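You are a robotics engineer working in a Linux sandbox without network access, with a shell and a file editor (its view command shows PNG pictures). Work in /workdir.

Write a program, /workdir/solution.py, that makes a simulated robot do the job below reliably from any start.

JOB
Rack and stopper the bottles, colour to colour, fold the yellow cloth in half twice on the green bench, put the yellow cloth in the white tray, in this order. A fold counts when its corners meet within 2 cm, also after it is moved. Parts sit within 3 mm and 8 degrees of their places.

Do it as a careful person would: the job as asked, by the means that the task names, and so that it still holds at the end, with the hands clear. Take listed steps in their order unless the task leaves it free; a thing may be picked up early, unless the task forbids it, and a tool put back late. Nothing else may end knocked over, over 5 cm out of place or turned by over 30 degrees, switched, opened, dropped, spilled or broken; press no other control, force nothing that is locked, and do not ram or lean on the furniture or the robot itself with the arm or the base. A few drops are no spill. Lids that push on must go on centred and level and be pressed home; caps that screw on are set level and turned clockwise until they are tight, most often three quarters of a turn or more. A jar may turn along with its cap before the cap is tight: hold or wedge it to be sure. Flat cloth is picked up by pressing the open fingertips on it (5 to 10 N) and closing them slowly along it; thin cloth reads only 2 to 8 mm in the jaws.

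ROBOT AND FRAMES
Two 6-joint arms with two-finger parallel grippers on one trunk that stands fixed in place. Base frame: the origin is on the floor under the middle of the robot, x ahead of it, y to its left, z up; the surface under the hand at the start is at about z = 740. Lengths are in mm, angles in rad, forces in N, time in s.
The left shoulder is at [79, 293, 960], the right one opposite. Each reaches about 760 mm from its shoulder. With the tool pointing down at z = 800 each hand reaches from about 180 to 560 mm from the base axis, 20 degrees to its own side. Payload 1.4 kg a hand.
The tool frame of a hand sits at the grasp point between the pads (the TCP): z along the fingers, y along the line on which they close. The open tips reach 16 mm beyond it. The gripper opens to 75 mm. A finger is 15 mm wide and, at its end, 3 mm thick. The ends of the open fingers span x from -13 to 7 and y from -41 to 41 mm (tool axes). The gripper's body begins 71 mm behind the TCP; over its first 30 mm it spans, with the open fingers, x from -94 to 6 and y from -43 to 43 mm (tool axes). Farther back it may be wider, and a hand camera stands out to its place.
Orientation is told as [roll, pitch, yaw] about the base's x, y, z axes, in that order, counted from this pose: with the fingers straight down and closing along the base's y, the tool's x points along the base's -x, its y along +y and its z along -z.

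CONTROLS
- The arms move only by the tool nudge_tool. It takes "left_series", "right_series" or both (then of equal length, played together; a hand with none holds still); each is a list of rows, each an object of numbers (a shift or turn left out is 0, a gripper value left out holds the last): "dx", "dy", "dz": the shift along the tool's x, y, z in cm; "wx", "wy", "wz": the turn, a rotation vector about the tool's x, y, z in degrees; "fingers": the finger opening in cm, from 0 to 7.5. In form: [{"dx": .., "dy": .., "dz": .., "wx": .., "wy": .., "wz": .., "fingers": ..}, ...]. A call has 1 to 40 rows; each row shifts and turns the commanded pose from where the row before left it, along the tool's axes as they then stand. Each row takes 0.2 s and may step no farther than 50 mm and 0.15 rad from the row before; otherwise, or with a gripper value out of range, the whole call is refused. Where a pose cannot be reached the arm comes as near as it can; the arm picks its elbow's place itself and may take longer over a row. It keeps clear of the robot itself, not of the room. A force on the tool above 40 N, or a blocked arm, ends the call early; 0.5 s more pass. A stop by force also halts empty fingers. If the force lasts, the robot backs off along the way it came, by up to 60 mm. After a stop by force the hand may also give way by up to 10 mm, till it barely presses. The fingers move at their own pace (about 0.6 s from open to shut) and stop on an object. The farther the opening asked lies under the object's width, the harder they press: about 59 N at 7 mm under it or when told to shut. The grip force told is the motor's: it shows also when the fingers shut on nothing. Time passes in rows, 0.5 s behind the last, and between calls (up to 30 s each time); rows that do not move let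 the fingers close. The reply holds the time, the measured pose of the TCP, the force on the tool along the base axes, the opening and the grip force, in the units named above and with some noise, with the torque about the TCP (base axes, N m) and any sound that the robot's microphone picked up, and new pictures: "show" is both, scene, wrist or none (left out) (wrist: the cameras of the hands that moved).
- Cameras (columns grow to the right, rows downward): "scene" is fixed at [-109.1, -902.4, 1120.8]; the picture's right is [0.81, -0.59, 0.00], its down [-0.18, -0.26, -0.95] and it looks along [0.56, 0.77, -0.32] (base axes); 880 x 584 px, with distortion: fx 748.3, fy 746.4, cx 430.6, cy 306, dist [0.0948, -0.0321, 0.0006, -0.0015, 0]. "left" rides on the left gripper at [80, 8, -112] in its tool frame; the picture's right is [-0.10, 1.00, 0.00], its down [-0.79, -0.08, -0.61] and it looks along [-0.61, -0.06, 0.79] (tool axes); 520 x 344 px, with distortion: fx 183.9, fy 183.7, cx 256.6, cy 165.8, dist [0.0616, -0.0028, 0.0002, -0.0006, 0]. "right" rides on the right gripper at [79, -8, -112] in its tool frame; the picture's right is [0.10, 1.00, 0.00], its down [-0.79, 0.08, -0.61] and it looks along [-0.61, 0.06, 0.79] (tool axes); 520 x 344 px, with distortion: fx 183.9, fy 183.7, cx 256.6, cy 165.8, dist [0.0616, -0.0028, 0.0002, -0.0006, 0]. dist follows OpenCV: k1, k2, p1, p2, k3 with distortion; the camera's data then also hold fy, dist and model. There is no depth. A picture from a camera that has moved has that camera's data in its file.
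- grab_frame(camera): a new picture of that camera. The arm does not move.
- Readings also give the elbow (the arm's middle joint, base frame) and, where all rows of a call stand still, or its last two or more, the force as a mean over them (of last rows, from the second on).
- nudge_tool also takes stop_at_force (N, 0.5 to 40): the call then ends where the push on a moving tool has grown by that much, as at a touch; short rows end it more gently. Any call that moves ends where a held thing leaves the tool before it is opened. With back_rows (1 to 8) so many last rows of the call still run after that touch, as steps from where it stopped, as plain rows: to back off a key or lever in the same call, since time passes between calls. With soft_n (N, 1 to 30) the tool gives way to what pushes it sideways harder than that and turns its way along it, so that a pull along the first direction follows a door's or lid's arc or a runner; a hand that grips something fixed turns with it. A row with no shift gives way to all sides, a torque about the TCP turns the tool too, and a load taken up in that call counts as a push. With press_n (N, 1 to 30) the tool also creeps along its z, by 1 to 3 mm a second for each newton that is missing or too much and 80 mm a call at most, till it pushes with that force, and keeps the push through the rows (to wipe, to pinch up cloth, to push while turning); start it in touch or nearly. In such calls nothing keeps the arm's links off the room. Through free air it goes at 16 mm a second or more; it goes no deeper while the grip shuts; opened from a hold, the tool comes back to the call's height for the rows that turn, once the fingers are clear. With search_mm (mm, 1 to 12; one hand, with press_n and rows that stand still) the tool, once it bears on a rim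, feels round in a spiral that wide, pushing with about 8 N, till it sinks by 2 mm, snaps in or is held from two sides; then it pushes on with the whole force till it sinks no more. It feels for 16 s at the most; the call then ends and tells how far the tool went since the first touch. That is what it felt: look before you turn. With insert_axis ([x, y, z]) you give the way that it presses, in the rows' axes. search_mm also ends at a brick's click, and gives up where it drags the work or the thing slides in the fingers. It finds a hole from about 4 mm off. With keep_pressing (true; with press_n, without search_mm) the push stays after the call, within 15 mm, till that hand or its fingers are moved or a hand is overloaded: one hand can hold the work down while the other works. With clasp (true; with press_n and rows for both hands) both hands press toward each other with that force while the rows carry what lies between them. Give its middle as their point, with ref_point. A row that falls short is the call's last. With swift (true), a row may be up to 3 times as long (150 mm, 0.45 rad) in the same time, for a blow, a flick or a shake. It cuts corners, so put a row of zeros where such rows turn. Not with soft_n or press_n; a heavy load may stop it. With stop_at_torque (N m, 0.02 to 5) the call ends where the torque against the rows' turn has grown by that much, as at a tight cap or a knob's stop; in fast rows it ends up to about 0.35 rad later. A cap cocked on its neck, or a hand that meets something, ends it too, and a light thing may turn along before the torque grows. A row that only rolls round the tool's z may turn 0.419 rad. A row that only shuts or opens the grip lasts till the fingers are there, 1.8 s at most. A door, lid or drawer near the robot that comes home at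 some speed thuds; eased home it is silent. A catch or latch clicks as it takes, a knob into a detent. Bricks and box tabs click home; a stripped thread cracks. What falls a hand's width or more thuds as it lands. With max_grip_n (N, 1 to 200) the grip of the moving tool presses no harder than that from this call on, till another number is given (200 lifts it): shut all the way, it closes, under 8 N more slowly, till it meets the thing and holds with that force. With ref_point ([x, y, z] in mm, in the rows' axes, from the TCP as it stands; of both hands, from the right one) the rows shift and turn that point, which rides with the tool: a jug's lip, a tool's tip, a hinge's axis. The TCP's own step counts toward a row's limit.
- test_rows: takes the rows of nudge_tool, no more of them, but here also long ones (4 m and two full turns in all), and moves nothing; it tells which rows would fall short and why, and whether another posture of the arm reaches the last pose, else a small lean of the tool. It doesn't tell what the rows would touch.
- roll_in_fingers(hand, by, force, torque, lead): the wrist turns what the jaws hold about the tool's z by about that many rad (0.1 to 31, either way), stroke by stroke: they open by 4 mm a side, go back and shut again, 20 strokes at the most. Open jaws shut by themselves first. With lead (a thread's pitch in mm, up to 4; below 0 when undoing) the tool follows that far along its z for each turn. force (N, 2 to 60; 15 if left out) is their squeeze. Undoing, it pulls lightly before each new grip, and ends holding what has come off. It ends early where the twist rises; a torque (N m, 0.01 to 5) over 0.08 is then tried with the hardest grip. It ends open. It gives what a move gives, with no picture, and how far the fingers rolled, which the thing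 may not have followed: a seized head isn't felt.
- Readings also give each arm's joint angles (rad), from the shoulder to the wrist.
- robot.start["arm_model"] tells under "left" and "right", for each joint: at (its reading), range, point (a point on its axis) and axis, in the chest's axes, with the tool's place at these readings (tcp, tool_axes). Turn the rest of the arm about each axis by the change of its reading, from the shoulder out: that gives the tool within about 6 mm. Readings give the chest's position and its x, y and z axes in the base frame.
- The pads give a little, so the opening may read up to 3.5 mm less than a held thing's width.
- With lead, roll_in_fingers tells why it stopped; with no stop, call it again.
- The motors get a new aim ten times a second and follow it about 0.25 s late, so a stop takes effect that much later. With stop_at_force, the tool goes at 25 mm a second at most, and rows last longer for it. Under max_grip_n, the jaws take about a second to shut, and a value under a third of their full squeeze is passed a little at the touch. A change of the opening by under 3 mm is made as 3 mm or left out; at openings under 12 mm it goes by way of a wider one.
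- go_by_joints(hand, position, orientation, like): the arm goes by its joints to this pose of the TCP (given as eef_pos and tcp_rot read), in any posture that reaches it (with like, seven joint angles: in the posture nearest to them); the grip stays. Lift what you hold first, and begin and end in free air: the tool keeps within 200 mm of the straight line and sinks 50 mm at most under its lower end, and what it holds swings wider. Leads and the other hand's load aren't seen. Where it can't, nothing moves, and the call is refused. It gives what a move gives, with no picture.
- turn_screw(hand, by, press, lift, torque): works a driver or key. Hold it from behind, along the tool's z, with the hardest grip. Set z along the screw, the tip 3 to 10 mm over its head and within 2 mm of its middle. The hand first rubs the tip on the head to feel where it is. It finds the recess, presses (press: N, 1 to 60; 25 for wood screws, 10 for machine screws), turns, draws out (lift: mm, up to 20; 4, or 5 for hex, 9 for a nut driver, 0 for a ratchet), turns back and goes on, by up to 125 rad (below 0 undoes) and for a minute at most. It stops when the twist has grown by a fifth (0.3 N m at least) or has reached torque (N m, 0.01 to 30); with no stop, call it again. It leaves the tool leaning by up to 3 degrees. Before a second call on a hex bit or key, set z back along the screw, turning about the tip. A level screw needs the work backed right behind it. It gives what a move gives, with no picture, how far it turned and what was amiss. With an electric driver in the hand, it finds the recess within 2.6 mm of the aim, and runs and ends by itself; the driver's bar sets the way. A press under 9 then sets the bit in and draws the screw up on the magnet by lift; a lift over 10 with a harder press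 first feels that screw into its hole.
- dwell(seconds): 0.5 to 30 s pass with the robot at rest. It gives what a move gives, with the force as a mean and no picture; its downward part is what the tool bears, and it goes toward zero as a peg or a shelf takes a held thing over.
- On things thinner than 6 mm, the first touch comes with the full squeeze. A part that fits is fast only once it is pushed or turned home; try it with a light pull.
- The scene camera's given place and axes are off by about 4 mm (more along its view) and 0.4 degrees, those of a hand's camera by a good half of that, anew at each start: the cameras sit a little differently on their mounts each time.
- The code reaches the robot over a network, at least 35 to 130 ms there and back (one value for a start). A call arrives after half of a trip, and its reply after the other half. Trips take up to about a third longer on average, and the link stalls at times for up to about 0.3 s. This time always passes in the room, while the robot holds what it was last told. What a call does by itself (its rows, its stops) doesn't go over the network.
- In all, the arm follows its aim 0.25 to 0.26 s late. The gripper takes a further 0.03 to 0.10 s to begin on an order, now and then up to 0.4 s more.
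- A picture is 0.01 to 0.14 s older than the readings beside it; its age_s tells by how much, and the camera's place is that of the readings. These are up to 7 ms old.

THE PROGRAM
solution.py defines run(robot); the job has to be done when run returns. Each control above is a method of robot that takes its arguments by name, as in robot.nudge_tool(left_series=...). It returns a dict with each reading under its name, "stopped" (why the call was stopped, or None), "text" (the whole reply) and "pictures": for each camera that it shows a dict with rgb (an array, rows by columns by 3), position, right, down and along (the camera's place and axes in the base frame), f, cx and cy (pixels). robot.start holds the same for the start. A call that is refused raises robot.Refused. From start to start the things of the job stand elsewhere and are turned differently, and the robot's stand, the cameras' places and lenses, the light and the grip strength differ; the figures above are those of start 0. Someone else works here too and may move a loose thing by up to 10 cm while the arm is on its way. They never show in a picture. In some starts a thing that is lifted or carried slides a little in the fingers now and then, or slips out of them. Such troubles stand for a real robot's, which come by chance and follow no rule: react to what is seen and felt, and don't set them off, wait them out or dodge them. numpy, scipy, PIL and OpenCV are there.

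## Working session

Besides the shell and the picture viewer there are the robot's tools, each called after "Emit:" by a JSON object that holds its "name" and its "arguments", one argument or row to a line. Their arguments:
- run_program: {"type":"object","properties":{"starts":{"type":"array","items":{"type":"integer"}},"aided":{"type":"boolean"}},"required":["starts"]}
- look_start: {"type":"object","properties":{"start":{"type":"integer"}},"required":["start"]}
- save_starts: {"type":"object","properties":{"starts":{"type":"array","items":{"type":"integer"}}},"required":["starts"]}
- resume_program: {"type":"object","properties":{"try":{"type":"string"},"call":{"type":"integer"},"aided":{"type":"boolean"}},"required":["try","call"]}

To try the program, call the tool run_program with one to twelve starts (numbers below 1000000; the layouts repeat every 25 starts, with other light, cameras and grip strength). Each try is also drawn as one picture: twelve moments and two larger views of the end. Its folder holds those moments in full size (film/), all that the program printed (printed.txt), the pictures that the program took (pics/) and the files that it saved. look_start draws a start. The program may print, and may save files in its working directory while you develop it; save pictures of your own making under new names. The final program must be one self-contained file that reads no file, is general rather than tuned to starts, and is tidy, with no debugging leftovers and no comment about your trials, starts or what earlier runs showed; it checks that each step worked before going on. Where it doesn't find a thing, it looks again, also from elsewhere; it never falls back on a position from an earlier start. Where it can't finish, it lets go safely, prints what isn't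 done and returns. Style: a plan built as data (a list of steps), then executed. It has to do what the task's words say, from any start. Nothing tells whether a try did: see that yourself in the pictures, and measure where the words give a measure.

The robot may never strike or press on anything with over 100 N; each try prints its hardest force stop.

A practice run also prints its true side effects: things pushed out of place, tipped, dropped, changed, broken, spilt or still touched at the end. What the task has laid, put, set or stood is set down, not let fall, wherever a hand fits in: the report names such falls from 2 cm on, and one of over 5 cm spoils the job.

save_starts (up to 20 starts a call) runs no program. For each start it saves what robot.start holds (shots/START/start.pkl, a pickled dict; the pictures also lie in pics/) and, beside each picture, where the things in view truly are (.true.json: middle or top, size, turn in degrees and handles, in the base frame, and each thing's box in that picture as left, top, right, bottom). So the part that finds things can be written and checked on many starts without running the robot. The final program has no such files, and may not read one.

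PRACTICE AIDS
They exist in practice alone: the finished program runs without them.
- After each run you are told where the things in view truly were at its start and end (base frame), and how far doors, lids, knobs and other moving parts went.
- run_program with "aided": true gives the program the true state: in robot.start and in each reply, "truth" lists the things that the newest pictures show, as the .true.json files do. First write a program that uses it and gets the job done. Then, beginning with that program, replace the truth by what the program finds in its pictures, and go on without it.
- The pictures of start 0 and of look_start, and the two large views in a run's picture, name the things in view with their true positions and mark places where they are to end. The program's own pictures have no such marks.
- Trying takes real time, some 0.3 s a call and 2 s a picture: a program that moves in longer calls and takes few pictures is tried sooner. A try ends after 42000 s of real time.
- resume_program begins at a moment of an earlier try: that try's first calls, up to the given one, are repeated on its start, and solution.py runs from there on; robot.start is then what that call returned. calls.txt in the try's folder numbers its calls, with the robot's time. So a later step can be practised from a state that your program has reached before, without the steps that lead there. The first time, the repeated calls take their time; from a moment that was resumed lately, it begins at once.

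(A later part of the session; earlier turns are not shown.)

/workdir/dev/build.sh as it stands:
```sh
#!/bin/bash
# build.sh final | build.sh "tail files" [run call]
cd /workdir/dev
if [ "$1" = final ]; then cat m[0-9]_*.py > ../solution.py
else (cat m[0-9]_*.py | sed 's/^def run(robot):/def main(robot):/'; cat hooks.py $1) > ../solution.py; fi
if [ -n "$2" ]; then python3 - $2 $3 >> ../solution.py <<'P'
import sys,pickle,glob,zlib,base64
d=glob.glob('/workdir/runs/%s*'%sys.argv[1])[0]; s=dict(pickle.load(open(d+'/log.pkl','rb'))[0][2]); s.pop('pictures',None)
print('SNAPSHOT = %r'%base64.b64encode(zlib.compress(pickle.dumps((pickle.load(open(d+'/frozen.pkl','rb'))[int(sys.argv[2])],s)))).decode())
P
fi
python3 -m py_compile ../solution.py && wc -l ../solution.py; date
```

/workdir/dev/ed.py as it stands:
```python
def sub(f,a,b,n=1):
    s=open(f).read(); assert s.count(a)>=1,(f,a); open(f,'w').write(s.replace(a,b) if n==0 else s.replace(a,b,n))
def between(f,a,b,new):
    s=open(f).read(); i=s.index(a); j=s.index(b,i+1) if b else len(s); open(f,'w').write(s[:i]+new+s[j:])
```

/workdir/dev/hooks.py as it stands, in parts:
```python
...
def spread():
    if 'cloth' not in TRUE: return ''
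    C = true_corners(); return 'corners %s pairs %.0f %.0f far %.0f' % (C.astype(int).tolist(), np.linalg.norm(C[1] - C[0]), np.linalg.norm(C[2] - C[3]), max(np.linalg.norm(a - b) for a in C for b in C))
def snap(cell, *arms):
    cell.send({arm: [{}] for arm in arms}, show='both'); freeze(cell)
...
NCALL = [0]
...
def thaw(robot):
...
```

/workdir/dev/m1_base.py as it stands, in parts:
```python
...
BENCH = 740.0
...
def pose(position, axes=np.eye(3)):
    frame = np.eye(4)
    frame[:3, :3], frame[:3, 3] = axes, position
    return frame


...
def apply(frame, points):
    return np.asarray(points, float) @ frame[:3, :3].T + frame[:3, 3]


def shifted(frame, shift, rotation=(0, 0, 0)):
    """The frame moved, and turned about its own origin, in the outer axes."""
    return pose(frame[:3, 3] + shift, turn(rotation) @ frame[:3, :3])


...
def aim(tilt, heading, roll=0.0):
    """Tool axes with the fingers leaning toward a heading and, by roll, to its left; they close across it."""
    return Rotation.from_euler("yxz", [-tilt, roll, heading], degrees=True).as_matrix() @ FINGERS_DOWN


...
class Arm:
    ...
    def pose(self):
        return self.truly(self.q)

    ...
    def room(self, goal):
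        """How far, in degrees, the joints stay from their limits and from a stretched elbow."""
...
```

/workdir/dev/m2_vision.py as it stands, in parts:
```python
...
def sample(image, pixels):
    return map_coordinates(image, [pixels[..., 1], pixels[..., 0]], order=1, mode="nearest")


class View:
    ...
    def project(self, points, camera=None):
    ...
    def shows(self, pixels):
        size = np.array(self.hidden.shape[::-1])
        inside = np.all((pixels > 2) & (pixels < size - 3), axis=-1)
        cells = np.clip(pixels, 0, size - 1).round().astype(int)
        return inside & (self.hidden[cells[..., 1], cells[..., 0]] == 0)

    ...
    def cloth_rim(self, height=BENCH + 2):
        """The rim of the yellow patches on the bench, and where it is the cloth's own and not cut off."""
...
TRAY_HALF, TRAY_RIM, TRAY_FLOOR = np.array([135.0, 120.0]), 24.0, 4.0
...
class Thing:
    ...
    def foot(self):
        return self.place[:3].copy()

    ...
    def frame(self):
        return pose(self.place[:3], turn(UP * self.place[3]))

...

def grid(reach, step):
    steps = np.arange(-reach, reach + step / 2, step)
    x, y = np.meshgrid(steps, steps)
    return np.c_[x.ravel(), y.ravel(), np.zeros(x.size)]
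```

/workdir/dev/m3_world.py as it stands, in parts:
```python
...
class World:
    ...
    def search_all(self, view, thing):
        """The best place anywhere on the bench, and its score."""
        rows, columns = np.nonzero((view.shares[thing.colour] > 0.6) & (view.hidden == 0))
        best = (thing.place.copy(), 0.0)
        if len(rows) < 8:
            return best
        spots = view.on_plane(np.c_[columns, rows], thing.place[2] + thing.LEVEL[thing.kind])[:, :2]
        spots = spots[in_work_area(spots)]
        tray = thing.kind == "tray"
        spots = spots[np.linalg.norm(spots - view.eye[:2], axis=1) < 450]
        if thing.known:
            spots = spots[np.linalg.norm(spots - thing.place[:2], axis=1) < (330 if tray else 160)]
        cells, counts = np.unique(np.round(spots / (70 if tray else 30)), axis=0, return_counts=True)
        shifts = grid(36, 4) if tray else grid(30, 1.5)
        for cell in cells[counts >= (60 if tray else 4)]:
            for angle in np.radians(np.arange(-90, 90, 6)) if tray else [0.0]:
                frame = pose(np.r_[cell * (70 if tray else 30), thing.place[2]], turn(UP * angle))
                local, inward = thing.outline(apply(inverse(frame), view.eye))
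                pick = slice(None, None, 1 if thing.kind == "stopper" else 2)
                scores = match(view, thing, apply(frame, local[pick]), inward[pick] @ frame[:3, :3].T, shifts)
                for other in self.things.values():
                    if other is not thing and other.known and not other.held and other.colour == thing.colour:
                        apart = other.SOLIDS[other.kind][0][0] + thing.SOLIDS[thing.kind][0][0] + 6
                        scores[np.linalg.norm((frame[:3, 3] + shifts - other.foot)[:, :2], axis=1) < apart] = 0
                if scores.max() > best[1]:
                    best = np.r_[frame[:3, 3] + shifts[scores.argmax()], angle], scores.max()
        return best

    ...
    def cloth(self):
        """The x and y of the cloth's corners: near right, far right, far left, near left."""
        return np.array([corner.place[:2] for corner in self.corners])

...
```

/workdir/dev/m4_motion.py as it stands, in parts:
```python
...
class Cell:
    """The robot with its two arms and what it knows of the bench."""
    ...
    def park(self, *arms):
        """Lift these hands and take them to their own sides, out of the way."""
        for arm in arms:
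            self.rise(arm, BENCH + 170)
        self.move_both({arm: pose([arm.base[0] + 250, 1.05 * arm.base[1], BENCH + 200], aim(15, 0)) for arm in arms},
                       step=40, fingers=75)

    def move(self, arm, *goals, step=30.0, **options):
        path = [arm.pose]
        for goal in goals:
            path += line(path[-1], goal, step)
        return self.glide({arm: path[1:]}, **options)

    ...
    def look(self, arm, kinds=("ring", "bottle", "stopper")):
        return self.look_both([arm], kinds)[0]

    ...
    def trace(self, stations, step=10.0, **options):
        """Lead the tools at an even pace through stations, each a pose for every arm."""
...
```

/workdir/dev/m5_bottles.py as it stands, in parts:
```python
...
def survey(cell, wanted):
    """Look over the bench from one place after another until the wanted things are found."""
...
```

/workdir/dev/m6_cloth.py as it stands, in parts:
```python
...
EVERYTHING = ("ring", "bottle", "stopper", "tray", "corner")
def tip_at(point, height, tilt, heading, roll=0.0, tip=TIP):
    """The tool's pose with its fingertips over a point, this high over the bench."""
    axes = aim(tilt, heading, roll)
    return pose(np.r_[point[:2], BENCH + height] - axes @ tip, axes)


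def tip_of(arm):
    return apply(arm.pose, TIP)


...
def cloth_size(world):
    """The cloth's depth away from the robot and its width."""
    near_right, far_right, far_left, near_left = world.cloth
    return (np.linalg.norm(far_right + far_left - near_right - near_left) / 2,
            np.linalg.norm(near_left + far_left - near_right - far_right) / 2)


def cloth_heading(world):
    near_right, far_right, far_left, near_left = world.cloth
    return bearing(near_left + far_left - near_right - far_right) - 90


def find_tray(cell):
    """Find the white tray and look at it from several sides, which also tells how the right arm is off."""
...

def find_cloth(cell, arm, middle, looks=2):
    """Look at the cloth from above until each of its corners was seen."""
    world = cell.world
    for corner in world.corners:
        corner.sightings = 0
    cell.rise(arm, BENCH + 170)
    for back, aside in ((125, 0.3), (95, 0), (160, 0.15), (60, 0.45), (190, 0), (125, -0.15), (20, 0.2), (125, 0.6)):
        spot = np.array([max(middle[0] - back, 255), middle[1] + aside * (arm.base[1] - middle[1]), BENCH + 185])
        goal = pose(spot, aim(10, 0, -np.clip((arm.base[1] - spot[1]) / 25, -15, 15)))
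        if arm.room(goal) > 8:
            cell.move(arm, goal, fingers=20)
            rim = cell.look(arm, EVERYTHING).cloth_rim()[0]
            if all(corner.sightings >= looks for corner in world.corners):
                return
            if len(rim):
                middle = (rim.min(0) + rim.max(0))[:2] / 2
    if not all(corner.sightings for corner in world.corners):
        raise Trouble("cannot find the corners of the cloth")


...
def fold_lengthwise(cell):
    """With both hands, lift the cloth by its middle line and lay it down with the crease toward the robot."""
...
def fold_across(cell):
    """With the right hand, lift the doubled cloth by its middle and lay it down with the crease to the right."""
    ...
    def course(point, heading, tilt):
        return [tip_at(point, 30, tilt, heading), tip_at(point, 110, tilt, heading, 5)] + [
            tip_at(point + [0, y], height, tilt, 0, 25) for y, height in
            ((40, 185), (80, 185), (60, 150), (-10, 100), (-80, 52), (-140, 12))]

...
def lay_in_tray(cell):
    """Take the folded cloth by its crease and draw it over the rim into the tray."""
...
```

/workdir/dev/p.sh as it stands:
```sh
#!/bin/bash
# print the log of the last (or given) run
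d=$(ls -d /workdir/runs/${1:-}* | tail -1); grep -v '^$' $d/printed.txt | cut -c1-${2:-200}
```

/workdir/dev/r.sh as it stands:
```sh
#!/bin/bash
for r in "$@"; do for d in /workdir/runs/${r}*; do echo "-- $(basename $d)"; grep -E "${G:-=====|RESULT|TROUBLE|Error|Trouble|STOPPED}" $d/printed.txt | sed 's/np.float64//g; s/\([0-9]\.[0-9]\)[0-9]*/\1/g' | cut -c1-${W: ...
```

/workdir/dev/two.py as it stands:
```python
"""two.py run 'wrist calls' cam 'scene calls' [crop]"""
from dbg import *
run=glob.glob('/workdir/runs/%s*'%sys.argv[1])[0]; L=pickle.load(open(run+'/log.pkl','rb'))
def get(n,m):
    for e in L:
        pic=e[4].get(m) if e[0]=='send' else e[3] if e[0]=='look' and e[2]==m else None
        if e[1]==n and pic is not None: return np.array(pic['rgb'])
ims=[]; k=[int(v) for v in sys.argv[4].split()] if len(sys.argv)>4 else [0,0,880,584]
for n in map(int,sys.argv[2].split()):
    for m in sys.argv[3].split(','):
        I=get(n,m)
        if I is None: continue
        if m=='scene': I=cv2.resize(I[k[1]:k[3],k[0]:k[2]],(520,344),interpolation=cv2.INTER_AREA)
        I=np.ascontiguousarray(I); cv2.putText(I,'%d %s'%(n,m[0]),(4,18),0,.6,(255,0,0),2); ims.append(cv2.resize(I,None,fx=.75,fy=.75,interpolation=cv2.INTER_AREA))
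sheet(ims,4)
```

View /workdir/pics/a.png

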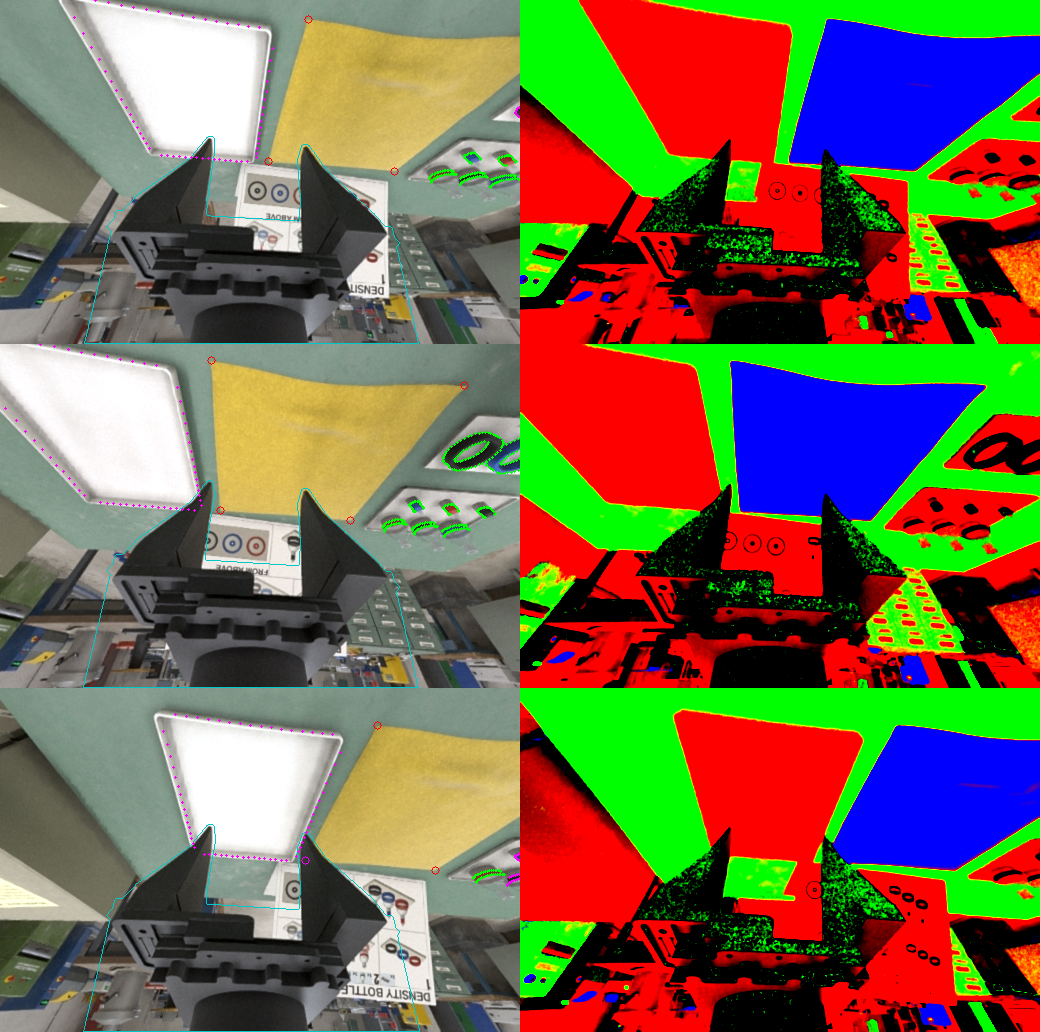

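```bash
cd /workdir/dev; python3 - <<'E'
from ed import *
sub('m3_world.py','''                if scores.max() > best[1]:
                    best = np.r_[frame[:3, 3] + shifts[scores.argmax()], angle], scores.max()
''','''                frame = shifted(frame, shifts[scores.argmax()])
                if scores.max() > best[1] and (not tray or filled(view, frame)):
                    best = np.r_[frame[:3, 3], angle], scores.max()
''')
sub('m2_vision.py','''def grid(reach, step):''','''def filled(view, frame):
    """Whether a tray in this place would show no bench on its floor."""
    pixels = view.project(apply(frame, grid(1, 0.2) * [*TRAY_HALF - 25, 0]))
    pixels = pixels[view.shows(pixels)]
    return len(pixels) > 50 and np.mean(sample(view.shares["white"] + view.shares["yellow"], pixels) > 0.5) > 0.93


def grid(reach, step):''')
between('m6_cloth.py','    for back, aside in','    if not all(corner.sightings for','''    for ahead, aside in ((20, 0.3), (-10, 0), (50, 0.15), (-40, 0.45), (80, 0), (20, -0.15), (-70, 0.2), (20, 0.6)):
        spot = np.array([max(near[0] + ahead, 255), near[1] + aside * (arm.base[1] - near[1]), BENCH + 190])
        goal = pose(spot, aim(20, 0, -np.clip((arm.base[1] - spot[1]) / 25, -15, 15)))
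        if arm.room(goal) > 8:
            cell.move(arm, goal, fingers=12)
            rim = cell.look(arm, EVERYTHING).cloth_rim()[0]
            if all(corner.sightings >= looks for corner in world.corners):
                return
            if len(rim):
                near = rim[:, 0].min(), (rim[:, 1].min() + rim[:, 1].max()) / 2
''')
sub('m6_cloth.py','''def find_cloth(cell, arm, middle, looks=2):
    """Look at the cloth from above until each of its corners was seen."""''','''def find_cloth(cell, arm, near, looks=2):
    """Look at the cloth, whose near edge is thought to be at this point, until each corner was seen."""''')
sub('m6_cloth.py','''((40, 185), (80, 185), (60, 150), (-10, 100), (-80, 52), (-140, 12))]''','''((40, 205), (85, 205), (77, 185), (25, 165), (-40, 115), (-140, 12))]''')
E
cat > c1.py <<'E'
def prepare(robot):
    cell = Cell(robot); W = cell.world; L, R = cell.left, cell.right
    cell.park(L, R)
    survey(cell, [t for t in W.things.values() if t.kind != 'tray'])
    find_cloth(cell, L, W['blue ring'].foot[:2] + [-70, -320], 1); cell.park(L)
    find_tray(cell); cell.park(R)
    print('RESULT flat', cloth_size(W), cloth_heading(W), W['white tray'].place)
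    return cell
def main(robot):
    cell = prepare(robot); W = cell.world; L, R = cell.left, cell.right
    fold_lengthwise(cell)
    find_cloth(cell, R, W.cloth[[0, 3]].mean(0), 1)
    print('RESULT half', cloth_size(W), cloth_heading(W), spread())
    fold_across(cell)
    find_cloth(cell, R, tip_of(R)[:2] + [-75, 80])
    print('RESULT quarter', cloth_size(W), cloth_heading(W), spread())
    lay_in_tray(cell); cell.park(R); snap(cell, R)
    print('RESULT end', spread())
E
./build.sh c1.py
```

```text
1491 ../solution.py
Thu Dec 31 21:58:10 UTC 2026
```

Emit:
{"name": "run_program", "arguments": {
  "starts": [0,1,3,4,5,6,7,8],
  "aided": true
}}

```text
start 0: the program ran to its end; ended at 164 s after 74 calls; force stops 0; side effects: none; picture: runs/030_start0/film.png
truly, at the start (base frame, mm): bottle rack middle [440.0, 160.0, 753.0], turned -90.0 degrees; red density bottle middle [638.0, 95.0, 783.0], turned -90.0 degrees; red stopper middle [569.0, 167.0, 765.0], turned -90.0 degrees; blue density bottle middle [639.0, 239.0, 783.0], turned -90.0 degrees; blue stopper middle [568.0, 95.0, 765.0], turned -90.0 degrees; black density bottle middle [639.0, 167.0, 783.0], turned -90.0 degrees; black stopper middle [569.0, 239.0, 765.0], turned -90.0 degrees; yellow cloth middle [514.0, -160.0, 741.0], its own corners [[367.0, -326.0, 741.0], [664.0, -329.0, 742.0], [662.0, 10.0, 741.0], [364.0, 6.0, 746.0]], 100% lying open; green bench top [520.0, -160.0, 740.0], turned -90.0 degrees; cloth tray top [510.0, -490.0, 744.0], turned -90.0 degrees; bottle tray middle [609.0, 167.0, 748.0], turned -90.0 degrees; white tray middle [510.0, -490.0, 752.0], turned -90.0 degrees; density bottle leaflet middle [785.0, -198.0, 873.0], turned -95.0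 degrees
truly, at the end (base frame, mm): bottle rack middle [440.0, 160.0, 753.0], turned -90.0 degrees; red density bottle middle [638.0, 95.0, 783.0], turned -90.0 degrees; red stopper middle [569.0, 167.0, 765.0], turned -90.0 degrees; blue density bottle middle [639.0, 239.0, 783.0], turned -90.0 degrees; blue stopper middle [568.0, 95.0, 765.0], turned -90.0 degrees; black density bottle middle [639.0, 167.0, 783.0], turned -90.0 degrees; black stopper middle [569.0, 239.0, 765.0], turned -90.0 degrees; yellow cloth middle [517.0, -502.0, 748.0], its own corners [[594.0, -427.0, 746.0], [596.0, -443.0, 745.0], [611.0, -446.0, 746.0], [600.0, -430.0, 747.0]], 28% lying open; green bench top [520.0, -160.0, 740.0], turned -90.0 degrees; cloth tray top [510.0, -490.0, 744.0], turned -90.0 degrees; white tray middle [510.0, -490.0, 752.0], turned -90.0 degrees; bottle tray middle [609.0, 167.0, 748.0], turned -90.0 degrees; delivery note middle [640.0, -965.0, 862.0], its own corners [[527.0, -904.0, 862.0], [545.0, -1051.0, 862.0], [753.0, -1026.0, 862.0], [735.0, -879.0, 862.0]], 100% lying open

start 1: the program ran to its end; ended at 181 s after 79 calls; force stops 1, the hardest at 40 N; side effects: none; picture: runs/030_start1/film.png
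truly, at the start (base frame, mm): bottle rack middle [440.0, 310.0, 753.0], turned -90.0 degrees; red density bottle middle [626.0, 237.0, 783.0], turned -90.0 degrees; red stopper middle [556.0, 309.0, 765.0], turned -90.0 degrees; blue density bottle middle [626.0, 381.0, 783.0], turned -90.0 degrees; blue stopper middle [556.0, 237.0, 765.0], turned -90.0 degrees; black density bottle middle [626.0, 309.0, 783.0], turned -90.0 degrees; black stopper middle [556.0, 381.0, 765.0], turned -90.0 degrees; yellow cloth middle [514.0, -10.0, 741.0], its own corners [[367.0, -176.0, 741.0], [664.0, -179.0, 742.0], [662.0, 160.0, 741.0], [364.0, 156.0, 746.0]], 100% lying open; green bench top [520.0, -10.0, 740.0], turned -90.0 degrees; cloth tray top [510.0, -340.0, 744.0], turned -90.0 degrees; white tray middle [510.0, -340.0, 752.0], turned -90.0 degrees
truly, at the end (base frame, mm): bottle rack middle [440.0, 310.0, 753.0], turned -90.0 degrees; red density bottle middle [626.0, 237.0, 783.0], turned -90.0 degrees; red stopper middle [556.0, 309.0, 765.0], turned -90.0 degrees; blue density bottle middle [626.0, 381.0, 783.0], turned -90.0 degrees; blue stopper middle [556.0, 237.0, 765.0], turned -90.0 degrees; black density bottle middle [626.0, 309.0, 783.0], turned -90.0 degrees; black stopper middle [556.0, 381.0, 765.0], turned -90.0 degrees; yellow cloth middle [498.0, -353.0, 749.0], its own corners [[560.0, -266.0, 746.0], [569.0, -283.0, 745.0], [577.0, -277.0, 747.0], [571.0, -271.0, 746.0]], 27% lying open; green bench top [520.0, -10.0, 740.0], turned -90.0 degrees; cloth tray top [510.0, -340.0, 744.0], turned -90.0 degrees; white tray middle [510.0, -340.0, 752.0], turned -90.0 degrees; bottle tray middle [596.0, 309.0, 748.0], turned -90.0 degrees

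start 3: the program ran to its end; ended at 183 s after 85 calls; force stops 0; side effects: bottle cloth is still touched; picture: runs/030_start3/film.png
truly, at the start (base frame, mm): bottle rack middle [440.0, 210.0, 753.0], turned -90.0 degrees; red density bottle middle [641.0, 131.0, 783.0], turned -86.0 degrees; red stopper middle [566.0, 198.0, 765.0], turned -86.0 degrees; blue density bottle middle [631.0, 275.0, 783.0], turned -86.0 degrees; blue stopper middle [571.0, 126.0, 765.0], turned -86.0 degrees; black density bottle middle [636.0, 203.0, 783.0], turned -86.0 degrees; black stopper middle [561.0, 270.0, 765.0], turned -86.0 degrees; yellow cloth middle [514.0, -110.0, 741.0], its own corners [[367.0, -276.0, 741.0], [664.0, -279.0, 742.0], [662.0, 60.0, 741.0], [364.0, 56.0, 746.0]], 100% lying open; green bench top [520.0, -110.0, 740.0], turned -90.0 degrees; cloth tray top [510.0, -440.0, 744.0], turned -90.0 degrees
truly, at the end (base frame, mm): bottle rack middle [440.0, 210.0, 753.0], turned -90.0 degrees; red density bottle middle [641.0, 131.0, 783.0], turned -86.0 degrees; red stopper middle [566.0, 198.0, 765.0], turned -86.0 degrees; blue density bottle middle [631.0, 275.0, 783.0], turned -86.0 degrees; blue stopper middle [571.0, 126.0, 765.0], turned -86.0 degrees; black density bottle middle [636.0, 203.0, 783.0], turned -86.0 degrees; black stopper middle [561.0, 270.0, 765.0], turned -86.0 degrees; yellow cloth middle [513.0, -443.0, 749.0], its own corners [[589.0, -373.0, 747.0], [588.0, -373.0, 745.0], [599.0, -374.0, 748.0], [593.0, -372.0, 748.0]], 26% lying open; green bench top [520.0, -110.0, 740.0], turned -90.0 degrees; cloth tray top [510.0, -440.0, 744.0], turned -90.0 degrees; white tray middle [510.0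, -440.0, 752.0], turned -90.0 degrees; bottle tray middle [606.0, 201.0, 748.0], turned -86.0 degrees

start 4: the program ran to its end; ended at 172 s after 80 calls; force stops 0; side effects: none; picture: runs/030_start4/film.png
truly, at the start (base frame, mm): bottle rack middle [440.0, 260.0, 753.0], turned -90.0 degrees; red density bottle middle [624.0, 176.0, 783.0], turned -89.0 degrees; red stopper middle [553.0, 247.0, 765.0], turned -89.0 degrees; blue density bottle middle [622.0, 320.0, 783.0], turned -89.0 degrees; blue stopper middle [554.0, 175.0, 765.0], turned -89.0 degrees; black density bottle middle [623.0, 248.0, 783.0], turned -89.0 degrees; black stopper middle [552.0, 319.0, 765.0], turned -89.0 degrees; yellow cloth middle [514.0, -60.0, 741.0], its own corners [[367.0, -226.0, 741.0], [664.0, -229.0, 742.0], [662.0, 110.0, 741.0], [364.0, 106.0, 746.0]], 100% lying open; green bench top [520.0, -60.0, 740.0], turned -90.0 degrees; cloth tray top [510.0, -390.0, 744.0], turned -90.0 degrees
truly, at the end (base frame, mm): bottle rack middle [440.0, 260.0, 753.0], turned -90.0 degrees; red density bottle middle [624.0, 176.0, 783.0], turned -89.0 degrees; red stopper middle [553.0, 247.0, 765.0], turned -89.0 degrees; blue density bottle middle [622.0, 320.0, 783.0], turned -89.0 degrees; blue stopper middle [554.0, 175.0, 765.0], turned -89.0 degrees; black density bottle middle [623.0, 248.0, 783.0], turned -89.0 degrees; black stopper middle [552.0, 319.0, 765.0], turned -89.0 degrees; yellow cloth middle [504.0, -406.0, 748.0], its own corners [[560.0, -319.0, 747.0], [572.0, -332.0, 745.0], [586.0, -328.0, 745.0], [577.0, -327.0, 745.0]], 27% lying open; green bench top [520.0, -60.0, 740.0], turned -90.0 degrees; cloth tray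 top [510.0, -390.0, 744.0], turned -90.0 degrees; white tray middle [510.0, -390.0, 752.0], turned -90.0 degrees; bottle tray middle [593.0, 247.0, 748.0], turned -89.0 degrees; chest of test sheets this monday drawer middle [575.0, -866.0, 764.0], slid to 0.0 (shut 0.0, open 260.0); delivery note middle [640.0, -865.0, 862.0], its own corners [[527.0, -804.0, 862.0], [545.0, -951.0, 862.0], [753.0, -926.0, 862.0], [735.0, -779.0, 862.0]], 100% lying open
truly, parts that move: chest of test sheets this monday drawer slides from 0 (shut) to 260 (open) mm: 0 at the start, 0 to 0 on the way, 0 at the end

start 5: the program ran to its end; ended at 183 s after 91 calls; force stops 1, the hardest at 40 N; side effects: none; picture: runs/030_start5/film.png
truly, at the start (base frame, mm): bottle rack middle [440.0, 360.0, 753.0], turned -90.0 degrees; red density bottle middle [620.0, 288.0, 783.0], turned -90.0 degrees; red stopper middle [550.0, 360.0, 765.0], turned -90.0 degrees; blue density bottle middle [620.0, 432.0, 783.0], turned -90.0 degrees; blue stopper middle [550.0, 288.0, 765.0], turned -90.0 degrees; black density bottle middle [620.0, 360.0, 783.0], turned -90.0 degrees; black stopper middle [550.0, 432.0, 765.0], turned -90.0 degrees; yellow cloth middle [514.0, 40.0, 741.0], its own corners [[367.0, -126.0, 741.0], [664.0, -129.0, 742.0], [662.0, 210.0, 741.0], [364.0, 206.0, 746.0]], 100% lying open; green bench top [520.0, 40.0, 740.0], turned -90.0 degrees; cloth tray top [510.0, -290.0, 744.0], turned -90.0 degrees; white tray middle [510.0, -290.0, 752.0], turned -90.0 degrees
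truly, at the end (base frame, mm): bottle rack middle [440.0, 360.0, 753.0], turned -90.0 degrees; red density bottle middle [620.0, 288.0, 783.0], turned -90.0 degrees; red stopper middle [550.0, 360.0, 765.0], turned -90.0 degrees; blue density bottle middle [620.0, 432.0, 783.0], turned -90.0 degrees; blue stopper middle [550.0, 288.0, 765.0], turned -90.0 degrees; black density bottle middle [620.0, 360.0, 783.0], turned -90.0 degrees; black stopper middle [550.0, 432.0, 765.0], turned -90.0 degrees; yellow cloth middle [356.0, -27.0, 744.0], its own corners [[425.0, 51.0, 742.0], [427.0, 44.0, 741.0], [424.0, 62.0, 743.0], [419.0, 63.0, 741.0]], 27% lying open; green bench top [520.0, 40.0, 740.0], turned -90.0 degrees; cloth tray top [510.0, -290.0, 744.0], turned -90.0 degrees; white tray middle [510.0, -290.0, 752.0], turned -90.0 degrees; bottle tray middle [590.0, 360.0, 748.0], turned -90.0 degrees
truly, parts that move: chest of test sheets this monday drawer slides from 0 (shut) to 260 (open) mm: 0 at the start, 0 to 0 on the way, 0 at the end; chest of test sheets this tuesday drawer slides from 0 (shut) to 260 (open) mm: 0 at the start, 0 to 0 on the way, 0 at the end

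start 6: the program ran to its end; ended at 191 s after 91 calls; force stops 0; side effects: none; picture: runs/030_start6/film.png
truly, at the start (base frame, mm): bottle rack middle [440.0, 310.0, 753.0], turned -90.0 degrees; red density bottle middle [626.0, 231.0, 783.0], turned -89.0 degrees; red stopper middle [555.0, 303.0, 765.0], turned -89.0 degrees; blue density bottle middle [624.0, 375.0, 783.0], turned -89.0 degrees; blue stopper middle [556.0, 231.0, 765.0], turned -89.0 degrees; black density bottle middle [625.0, 303.0, 783.0], turned -89.0 degrees; black stopper middle [554.0, 375.0, 765.0], turned -89.0 degrees; yellow cloth middle [514.0, -10.0, 741.0], its own corners [[367.0, -176.0, 741.0], [664.0, -179.0, 742.0], [662.0, 160.0, 741.0], [364.0, 156.0, 746.0]], 100% lying open; green bench top [520.0, -10.0, 740.0], turned -90.0 degrees; cloth tray top [510.0, -340.0, 744.0], turned -90.0 degrees; white tray middle [510.0, -340.0, 752.0], turned -90.0 degrees
truly, at the end (base frame, mm): bottle rack middle [440.0, 310.0, 753.0], turned -90.0 degrees; red density bottle middle [626.0, 231.0, 783.0], turned -89.0 degrees; red stopper middle [555.0, 303.0, 765.0], turned -89.0 degrees; blue density bottle middle [624.0, 375.0, 783.0], turned -89.0 degrees; blue stopper middle [556.0, 231.0, 765.0], turned -89.0 degrees; black density bottle middle [625.0, 303.0, 783.0], turned -89.0 degrees; yellow cloth middle [512.0, -344.0, 748.0], its own corners [[591.0, -275.0, 747.0], [590.0, -275.0, 745.0], [592.0, -268.0, 748.0], [586.0, -267.0, 747.0]], 26% lying open; green bench top [520.0, -10.0, 740.0], turned -90.0 degrees; cloth tray top [510.0, -340.0, 744.0], turned -90.0 degrees; white tray middle [510.0, -340.0, 752.0], turned -90.0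 degrees; bottle tray middle [595.0, 303.0, 748.0], turned -89.0 degrees
truly, parts that move: chest of test sheets this monday drawer slides from 0 (shut) to 260 (open) mm: 0 at the start, 0 to 0 on the way, 0 at the end

start 7: the program ran to its end; ended at 178 s after 79 calls; force stops 0; side effects: none; picture: runs/030_start7/film.png
truly, at the start (base frame, mm): bottle rack middle [440.0, 360.0, 753.0], turned -90.0 degrees; red density bottle middle [622.0, 281.0, 783.0], turned -92.0 degrees; red stopper middle [554.0, 355.0, 765.0], turned -92.0 degrees; blue density bottle middle [626.0, 425.0, 783.0], turned -92.0 degrees; blue stopper middle [552.0, 284.0, 765.0], turned -92.0 degrees; black density bottle middle [624.0, 353.0, 783.0], turned -92.0 degrees; black stopper middle [556.0, 427.0, 765.0], turned -92.0 degrees; yellow cloth middle [514.0, 40.0, 741.0], its own corners [[367.0, -126.0, 741.0], [664.0, -129.0, 742.0], [662.0, 210.0, 741.0], [364.0, 206.0, 746.0]], 100% lying open; green bench top [520.0, 40.0, 740.0], turned -90.0 degrees; cloth tray top [510.0, -290.0, 744.0], turned -90.0 degrees; white tray middle [510.0, -290.0, 752.0], turned -90.0 degrees
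truly, at the end (base frame, mm): bottle rack middle [440.0, 360.0, 753.0], turned -90.0 degrees; red density bottle middle [622.0, 281.0, 783.0], turned -92.0 degrees; red stopper middle [554.0, 355.0, 765.0], turned -92.0 degrees; blue density bottle middle [626.0, 425.0, 783.0], turned -92.0 degrees; blue stopper middle [552.0, 284.0, 765.0], turned -92.0 degrees; black density bottle middle [624.0, 353.0, 783.0], turned -92.0 degrees; black stopper middle [556.0, 427.0, 765.0], turned -92.0 degrees; yellow cloth middle [506.0, -298.0, 748.0], its own corners [[574.0, -216.0, 746.0], [577.0, -224.0, 745.0], [590.0, -226.0, 750.0], [577.0, -217.0, 747.0]], 28% lying open; green bench top [520.0, 40.0, 740.0], turned -90.0 degrees; cloth tray top [510.0, -290.0, 744.0], turned -90.0 degrees; white tray middle [510.0, -290.0, 752.0], turned -90.0 degrees; bottle tray middle [594.0, 354.0, 748.0], turned -92.0 degrees

start 8: the program ran to its end; ended at 172 s after 75 calls; force stops 0; side effects: bottle cloth is still touched; picture: runs/030_start8/film.png
truly, at the start (base frame, mm): bottle rack middle [440.0, 210.0, 753.0], turned -90.0 degrees; red density bottle middle [632.0, 119.0, 783.0], turned -90.0 degrees; red stopper middle [562.0, 191.0, 765.0], turned -90.0 degrees; blue density bottle middle [631.0, 263.0, 783.0], turned -90.0 degrees; blue stopper middle [562.0, 119.0, 765.0], turned -90.0 degrees; black density bottle middle [632.0, 191.0, 783.0], turned -90.0 degrees; black stopper middle [561.0, 263.0, 765.0], turned -90.0 degrees; yellow cloth middle [514.0, -110.0, 741.0], its own corners [[367.0, -276.0, 741.0], [664.0, -279.0, 742.0], [662.0, 60.0, 741.0], [364.0, 56.0, 746.0]], 100% lying open; green bench top [520.0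, -110.0, 740.0], turned -90.0 degrees; cloth tray top [510.0, -440.0, 744.0], turned -90.0 degrees
truly, at the end (base frame, mm): bottle rack middle [440.0, 210.0, 753.0], turned -90.0 degrees; red density bottle middle [632.0, 119.0, 783.0], turned -90.0 degrees; red stopper middle [562.0, 191.0, 765.0], turned -90.0 degrees; blue density bottle middle [631.0, 263.0, 783.0], turned -90.0 degrees; blue stopper middle [562.0, 119.0, 765.0], turned -90.0 degrees; black density bottle middle [632.0, 191.0, 783.0], turned -90.0 degrees; black stopper middle [561.0, 263.0, 765.0], turned -90.0 degrees; yellow cloth middle [505.0, -454.0, 750.0], its own corners [[569.0, -370.0, 746.0], [575.0, -386.0, 745.0], [590.0, -383.0, 746.0], [575.0, -371.0, 746.0]], 26% lying open; green bench top [520.0, -110.0, 740.0], turned -90.0 degrees; cloth tray top [510.0, -440.0, 744.0], turned -90.0 degrees; white tray middle [510.0, -440.0, 752.0], turned -90.0 degrees; bottle tray middle [602.0, 191.0, 748.0], turned -90.0 degrees; delivery note middle [640.0, -915.0, 862.0], its own corners [[527.0, -854.0, 862.0], [545.0, -1001.0, 862.0], [753.0, -976.0, 862.0], [735.0, -829.0, 862.0]], 100% lying open
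```

```bash
cd /workdir/dev; ./r.sh 030
```

```text
-- 030_start0
RESULT flat ((296.8), (337.1)) 0.0 [ 504.9 -491.4  740.2    0. ]
RESULT pinch 1 [[15.5, -3.2], [-19.6, -2.5], [-14.1, -2.5], [21.5, 5.3]] 2.1 2.1
RESULT half ((148.5), (342.1)) -0.6 corners [[423, -327, 741], [426, -329, 745], [428, 9, 742], [425, 10, 741]] pairs 5 3 far 339
RESULT pinch 2 [[-0.0, 0.0], [-7.2, 17.3], [-9.9, -12.9], [-0.0, 0.0]] 2.9
RESULT quarter ((151.9), (175.8)) 3.2 corners [[413, -141, 741], [420, -159, 741], [425, -143, 743], [417, -140, 742]] pairs 19 9 far 19
RESULT scoop [ 364.  -309.5] 3.2 3.4
    raise Trouble(f"the {self.side} arm cannot reach {goal[:3, 3].round()}")
<run_path>.Trouble: the right arm cannot reach [ 504. -566.  898.]
-- 030_start1
RESULT flat ((296.0), (335.5)) -0.0 [ 505.1 -341.3  740.1   -0. ]
RESULT pinch 1 [[18.7, -4.7], [-16.3, -0.2], [-17.3, 1.6], [18.1, 2.9]] 2.0 2.0
RESULT half ((148.1), (340.1)) 0.6 corners [[426, -174, 741], [431, -177, 744], [427, 163, 743], [425, 162, 741]] pairs 7 3 far 340
RESULT pinch 2 [[-0.0, 0.0], [-12.3, 16.0], [-10.7, -15.3], [-0.0, 0.0]] 3.0
RESULT quarter ((151.9), (173.9)) -0.2 corners [[411, 8, 741], [424, -15, 741], [431, 1, 744], [421, 6, 741]] pairs 26 12 far 26
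#71 157s move<scoop:1346<lay_in_tray:1368 R[ 361.3 -162.9  768.4] t35 w35.6 F[ 2. -0.  1.] STOPPED stopped in row 12 (right hand): the force on the tool passed its limit at 40 N (the readings are from
RESULT scoop [ 359.2 -158.9] -2.6 3.0
RESULT end corners [[560, -266, 746], [569, -283, 745], [577, -277, 747], [571, -271, 746]] pairs 19 9 far 20
-- 030_start3
RESULT flat ((298.4), (337.5)) -0.1 [ 505.3 -442.4  740.2   -0. ]
RESULT pinch 1 [[15.9, -2.9], [-19.1, -1.8], [-15.9, -1.0], [20.0, 2.9]] 2.0 2.0
RESULT half ((147.6), (340.9)) 1.1 corners [[426, -274, 741], [433, -275, 744], [426, 63, 743], [423, 62, 741]] pairs 8 4 far 338
RESULT pinch 2 [[-0.0, 0.0], [-3.3, 17.4], [0.7, -21.7], [-0.0, 0.0]] 3.1
RESULT quarter ((158.1), (167.1)) -10.8 corners [[442, -117, 741], [418, -162, 741], [451, -109, 741], [448, -116, 741]] pairs 51 8 far 62
RESULT scoop [ 358.8 -255.2] -8.3 3.1
    raise Trouble(f"the {self.side} arm cannot reach {goal[:3, 3].round()}")
<run_path>.Trouble: the right arm cannot reach [ 511. -515.  830.]
-- 030_start4
RESULT flat ((296.7), (335.9)) -0.1 [ 504.5 -391.   740.2   -0. ]
RESULT pinch 1 [[15.6, -2.1], [-19.9, -2.1], [-13.8, -0.9], [20.8, 4.6]] 1.9 2.2
RESULT half ((148.0), (340.9)) -0.6 corners [[424, -229, 741], [427, -231, 746], [430, 108, 742], [427, 108, 741]] pairs 6 3 far 339
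RESULT pinch 2 [[-0.0, 0.0], [-10.7, 15.4], [-10.7, -15.7], [-0.0, 0.0]] 3.1
RESULT quarter ((154.8), (171.5)) -0.4 corners [[409, -52, 741], [406, -92, 741], [429, -51, 743], [422, -50, 741]] pairs 40 7 far 47
RESULT scoop [ 359.9 -211.9] 1.1 3.4
    raise Trouble(f"the {self.side} arm cannot reach {goal[:3, 3].round()}")
<run_path>.Trouble: the right arm cannot reach [ 512. -464.  910.]
-- 030_start5
RESULT flat ((296.1), (337.3)) 0.1 [ 506.6 -291.4  740.2   -0. ]
RESULT pinch 1 [[17.3, -3.1], [-16.9, -0.5], [-18.7, 2.6], [16.8, 2.6]] 2.2 2.2
RESULT half ((148.8), (339.7)) 0.3 corners [[428, -124, 741], [431, -126, 744], [428, 213, 743], [426, 213, 741]] pairs 5 3 far 339
RESULT pinch 2 [[-0.0, 0.0], [-9.2, 15.8], [-10.1, -13.8], [-0.0, 0.0]] 2.9
RESULT quarter ((154.6), (172.9)) 2.6 corners [[425, 51, 742], [427, 44, 741], [424, 62, 743], [419, 63, 741]] pairs 7 5 far 21
#84 164s scoop<lay_in_tray:1368 R[ 361.  -116.9  767.4] t34 w32.0 F[2. 2. 0.] STOPPED stopped in row 2 (right hand): the force on the tool passed its limit at 40 N (the readings are from after the sto
RESULT scoop [ 358.6 -105. ] 1.9 32.0
RESULT end corners [[425, 51, 742], [427, 44, 741], [424, 62, 743], [419, 63, 741]] pairs 7 5 far 21
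-- 030_start6
RESULT flat ((296.5), (336.8)) 0.2 [ 504.2 -341.   740.2   -0. ]
RESULT pinch 1 [[17.2, -3.5], [-16.2, 0.4], [-17.2, 1.3], [18.1, 3.1]] 2.2 2.2
RESULT half ((148.1), (341.6)) 0.6 corners [[422, -175, 741], [429, -177, 744], [426, 162, 743], [423, 162, 741]] pairs 8 4 far 339
RESULT pinch 2 [[-0.0, 0.0], [-3.9, 19.8], [-4.7, -16.7], [-0.0, 0.0]] 2.9
RESULT quarter ((148.6), (174.4)) -0.4 corners [[422, -3, 742], [423, -14, 741], [424, 6, 742], [416, 5, 741]] pairs 11 8 far 20
RESULT scoop [ 350.1 -158.8] -0.5 2.5
RESULT end corners [[591, -275, 747], [590, -275, 745], [592, -268, 748], [586, -267, 747]] pairs 2 6 far 9
-- 030_start7
RESULT flat ((295.3), (335.7)) 0.1 [ 505.3 -290.7  740.2   -0. ]
RESULT pinch 1 [[20.4, -4.5], [-14.5, 0.9], [-18.3, 2.3], [15.9, 2.0]] 2.2 2.1
RESULT half ((146.7), (340.6)) 0.3 corners [[421, -126, 741], [429, -128, 744], [427, 211, 743], [425, 210, 741]] pairs 9 3 far 339
RESULT pinch 2 [[-0.0, 0.0], [-13.0, 13.6], [-11.4, -13.1], [-0.0, 0.0]] 3.4
RESULT quarter ((154.0), (173.2)) 0.7 corners [[417, 52, 741], [377, -7, 741], [426, 55, 744], [421, 55, 742]] pairs 71 5 far 79
RESULT scoop [ 355.2 -106.7] -0.5 3.5
RESULT end corners [[574, -216, 746], [577, -224, 745], [590, -226, 750], [577, -217, 747]] pairs 9 16 far 19
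-- 030_start8
RESULT flat ((298.0), (337.3)) -0.0 [ 506.9 -441.7  740.2   -0. ]
RESULT pinch 1 [[18.0, -3.4], [-17.6, -0.4], [-17.1, 0.9], [18.0, 4.2]] 2.1 2.1
RESULT half ((148.2), (341.4)) -0.6 corners [[423, -280, 741], [427, -283, 745], [431, 56, 743], [429, 56, 741]] pairs 6 3 far 339
RESULT pinch 2 [[-0.0, 0.0], [-8.6, 16.5], [-10.0, -13.2], [-0.0, 0.0]] 3.1
RESULT quarter ((151.9), (173.5)) 0.9 corners [[414, -94, 741], [423, -115, 741], [430, -97, 744], [421, -94, 742]] pairs 23 10 far 23
RESULT scoop [ 364.  -257.9] 0.7 3.0
    raise Trouble(f"the {self.side} arm cannot reach {goal[:3, 3].round()}")
<run_path>.Trouble: the right arm cannot reach [ 509. -517.  849.]
```

```bash
cd /workdir/dev; ./p.sh 030_start7 150 | grep -A8 "pinch<fold_across" | cut -c1-150; ./p.sh 030_start1 330 | grep -B3 -A2 STOPPED;  ./p.sh 030_start5 330 | grep -B3 STOPPED
```

```text
#57 119s pinch<fold_across:1328 R[353.5  41.4 759.4] t10 w3.4 F[ 0. -1. 11.] 
   CLOTH [[409, -114, 741], [415, -115, 744], [417, 198, 743], [415, 197, 741]] 
#58 120s look_both<look:969<fold_across:1330 R[353.5  41.4 759.4] t10 w3.4 F[-0. -2. 11.] 
   seen .......... - *[ 412 -116    4] *[415 198   3] - corr [-0. -0. -0.] [ 0. -0.  0.] 
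RESULT pinch 2 [[-0.0, 0.0], [-13.0, 13.6], [-11.4, -13.1], [-0.0, 0.0]] 3.4
#59 121s push<fold_across:1332 R[353.9  42.1 760.2] t10 w3.2 F[-2. -2.  4.] 
#60 130s trace<fold_across:1333 R[351.8  49.7 909.1] t26 w3.0 F[5. 4. 0.] 
   CLOTH [[415, 62, 741], [411, 21, 742], [430, 76, 748], [416, 70, 741]] 
#61 135s trace<fold_across:1333 R[ 353.7 -105.3  768.6] t27 w3.0 F[-0.  1.  6.] 
RESULT quarter (np.float64(151.90180399178985), np.float64(173.9302170365666)) -0.22806951751408633 corners [[411, 8, 741], [424, -15, 741], [431, 1, 744], [421, 6, 741]] pairs 26 12 far 26
#69 152s move<scoop:1344<lay_in_tray:1368 R[ 359.2 -176.5  814. ] t36 w36.0 F[-6.  2.  0.] 
#70 154s move<scoop:1345<lay_in_tray:1368 R[ 359.5 -176.4  772.2] t36 w36.0 F[1. 1. 2.] 
#71 157s move<scoop:1346<lay_in_tray:1368 R[ 361.3 -162.9  768.4] t35 w35.6 F[ 2. -0.  1.] STOPPED stopped in row 12 (right hand): the force on the tool passed its limit at 40 N (the readings are from after the stop); the commanded pose is now the measured one stops so far: 1, the hardest at 40 N | stopped in row 12 (right hand)
#72 162s scoop<lay_in_tray:1368 R[ 364.5 -158.9  768.4] t40 w3.0 F[-1.  0.  7.] stops so far: 1, the hardest at 40 N
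   CLOTH [[413, 2, 741], [425, -20, 741], [433, -12, 742], [426, -5, 742]] 
#81 158s move<scoop:1344<lay_in_tray:1368 R[ 362.1 -123.3  813.6] t36 w35.9 F[-3. -0.  2.] 
#82 160s move<scoop:1345<lay_in_tray:1368 R[ 358.3 -122.9  770.4] t36 w35.9 F[0. 1. 2.] 
#83 164s move<scoop:1346<lay_in_tray:1368 R[ 358.3 -119.2  767.3] t34 w36.0 F[ -5. -14.  16.] 
#84 164s scoop<lay_in_tray:1368 R[ 361.  -116.9  767.4] t34 w32.0 F[2. 2. 0.] STOPPED stopped in row 2 (right hand): the force on the tool passed its limit at 40 N (the readings are from after the stop); the commanded pose is now the measured one stops so far: 1, the hardest at 40 N | stopped in row 2 (right hand): the force on 
```

```bash
cd /workdir/dev; cat > c2.py <<'E'
def main(robot):
    cell = thaw(robot); W = cell.world; L, R = cell.left, cell.right
    p = tip_of(R)[:2]
    for t, hd, xy in [(30, -120, (560, 230)), (35, -110, (560, 230)), (35, -100, (540, 230))]:
        g = pose([*xy, BENCH + 150], aim(t, hd)); print(L.room(g))
        if L.room(g) > 8: cell.move(L, g, fingers=0); break
    for y, h, r in [(0, 30, 0), (0, 110, 5), (40, 205, 25), (85, 205, 25), (77, 185, 25), (50, 175, 25), (25, 165, 25), (-10, 140, 25), (-40, 115, 25), (-140, 12, 25)]:
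        cell.trace([{R: tip_at(p + [0, y], h, 10, 0, r)}], step=9); snap(cell, L, R); print('RESULT', NCALL, tip_of(R), spread())
E
./build.sh c2.py 030_start7 59
```

```text
1482 ../solution.py
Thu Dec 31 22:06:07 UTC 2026
```

Emit:
{"name": "resume_program", "arguments": {
  "try": "030_start7",
  "call": 59,
  "aided": true
}}

```text
start 7: the program ran to its end; ended at 149 s after 20 calls; force stops 0; side effects: bottle cloth is still touched; picture: runs/031_start7/film.png
truly, at the start (base frame, mm): bottle rack middle [440.0, 360.0, 753.0], turned -90.0 degrees; red density bottle middle [622.0, 281.0, 783.0], turned -92.0 degrees; red stopper middle [554.0, 355.0, 765.0], turned -92.0 degrees; blue density bottle middle [626.0, 425.0, 783.0], turned -92.0 degrees; blue stopper middle [552.0, 284.0, 765.0], turned -92.0 degrees; black density bottle middle [624.0, 353.0, 783.0], turned -92.0 degrees; black stopper middle [556.0, 427.0, 765.0], turned -92.0 degrees; yellow cloth middle [514.0, 40.0, 741.0], its own corners [[367.0, -126.0, 741.0], [664.0, -129.0, 742.0], [662.0, 210.0, 741.0], [364.0, 206.0, 746.0]], 100% lying open; green bench top [520.0, 40.0, 740.0], turned -90.0 degrees; cloth tray top [510.0, -290.0, 744.0], turned -90.0 degrees; white tray middle [510.0, -290.0, 752.0], turned -90.0 degrees
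truly, at the end (base frame, mm): bottle rack middle [440.0, 360.0, 753.0], turned -90.0 degrees; red density bottle middle [622.0, 281.0, 783.0], turned -92.0 degrees; red stopper middle [554.0, 355.0, 765.0], turned -92.0 degrees; blue density bottle middle [626.0, 425.0, 783.0], turned -92.0 degrees; blue stopper middle [552.0, 284.0, 765.0], turned -92.0 degrees; black density bottle middle [624.0, 353.0, 783.0], turned -92.0 degrees; black stopper middle [556.0, 427.0, 765.0], turned -92.0 degrees; yellow cloth middle [357.0, -28.0, 747.0], its own corners [[422.0, 54.0, 741.0], [384.0, -7.0, 741.0], [428.0, 59.0, 744.0], [424.0, 59.0, 743.0]], 26% lying open; green bench top [520.0, 40.0, 740.0], turned -90.0 degrees; cloth tray top [510.0, -290.0, 744.0], turned -90.0 degrees; white tray middle [510.0, -290.0, 752.0], turned -90.0 degrees; bottle tray middle [594.0, 354.0, 748.0], turned -92.0 degrees
```

```bash
cd /workdir/dev; ./r.sh 031; python3 two.py 031 "64 66 68 70 74 78" right,left
```

```text
-- 031_start7
RESULT [61] [350.8  40.9 768.4] corners [[410, -110, 741], [416, -111, 744], [418, 192, 743], [416, 192, 741]] pairs 7 3 far 303
RESULT [63] [350.9  42.9 847.7] corners [[415, -45, 741], [421, -46, 742], [430, 127, 743], [428, 127, 741]] pairs 6 3 far 173
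RESULT [65] [352.   82.1 940.4] corners [[416, 76, 782], [414, 45, 789], [434, 91, 795], [415, 79, 783]] pairs 32 25 far 51
RESULT [67] [352.3 123.5 944.5] corners [[417, 115, 786], [418, 87, 793], [435, 127, 799], [416, 117, 787]] pairs 29 25 far 44
RESULT [69] [350.2 116.7 920.9] corners [[412, 112, 762], [413, 83, 768], [432, 131, 775], [413, 118, 763]] pairs 30 26 far 52
RESULT [71] [351.2  91.1 914.3] corners [[415, 86, 755], [415, 56, 762], [433, 103, 768], [415, 91, 757]] pairs 31 24 far 51
RESULT [73] [352.2  68.1 905. ] corners [[415, 63, 746], [416, 33, 753], [434, 82, 759], [416, 69, 748]] pairs 31 25 far 53
RESULT [75] [353.2  32.2 880.8] corners [[419, 66, 741], [409, 12, 741], [433, 74, 741], [420, 67, 741]] pairs 55 15 far 66
RESULT [77] [352.    1.9 855.2] corners [[418, 70, 741], [389, 4, 741], [432, 73, 741], [421, 74, 741]] pairs 72 11 far 81
RESULT [79] [353.6 -93.6 755.3] corners [[422, 54, 741], [384, -7, 741], [428, 59, 744], [424, 59, 743]] pairs 72 4 far 79Traceback (most recent call last):
  File "/workdir/dev/two.py", line 15, in <module>
    sheet(ims,4)
    ~~~~~^^^^^^^
  File "/workdir/dev/dbg.py", line 23, in sheet
    h=max(i.shape[0] for i in ims); w=max(i.shape[1] for i in ims); rows=(len(ims)+cols-1)//cols
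ValueError: max() iterable argument is empty
```

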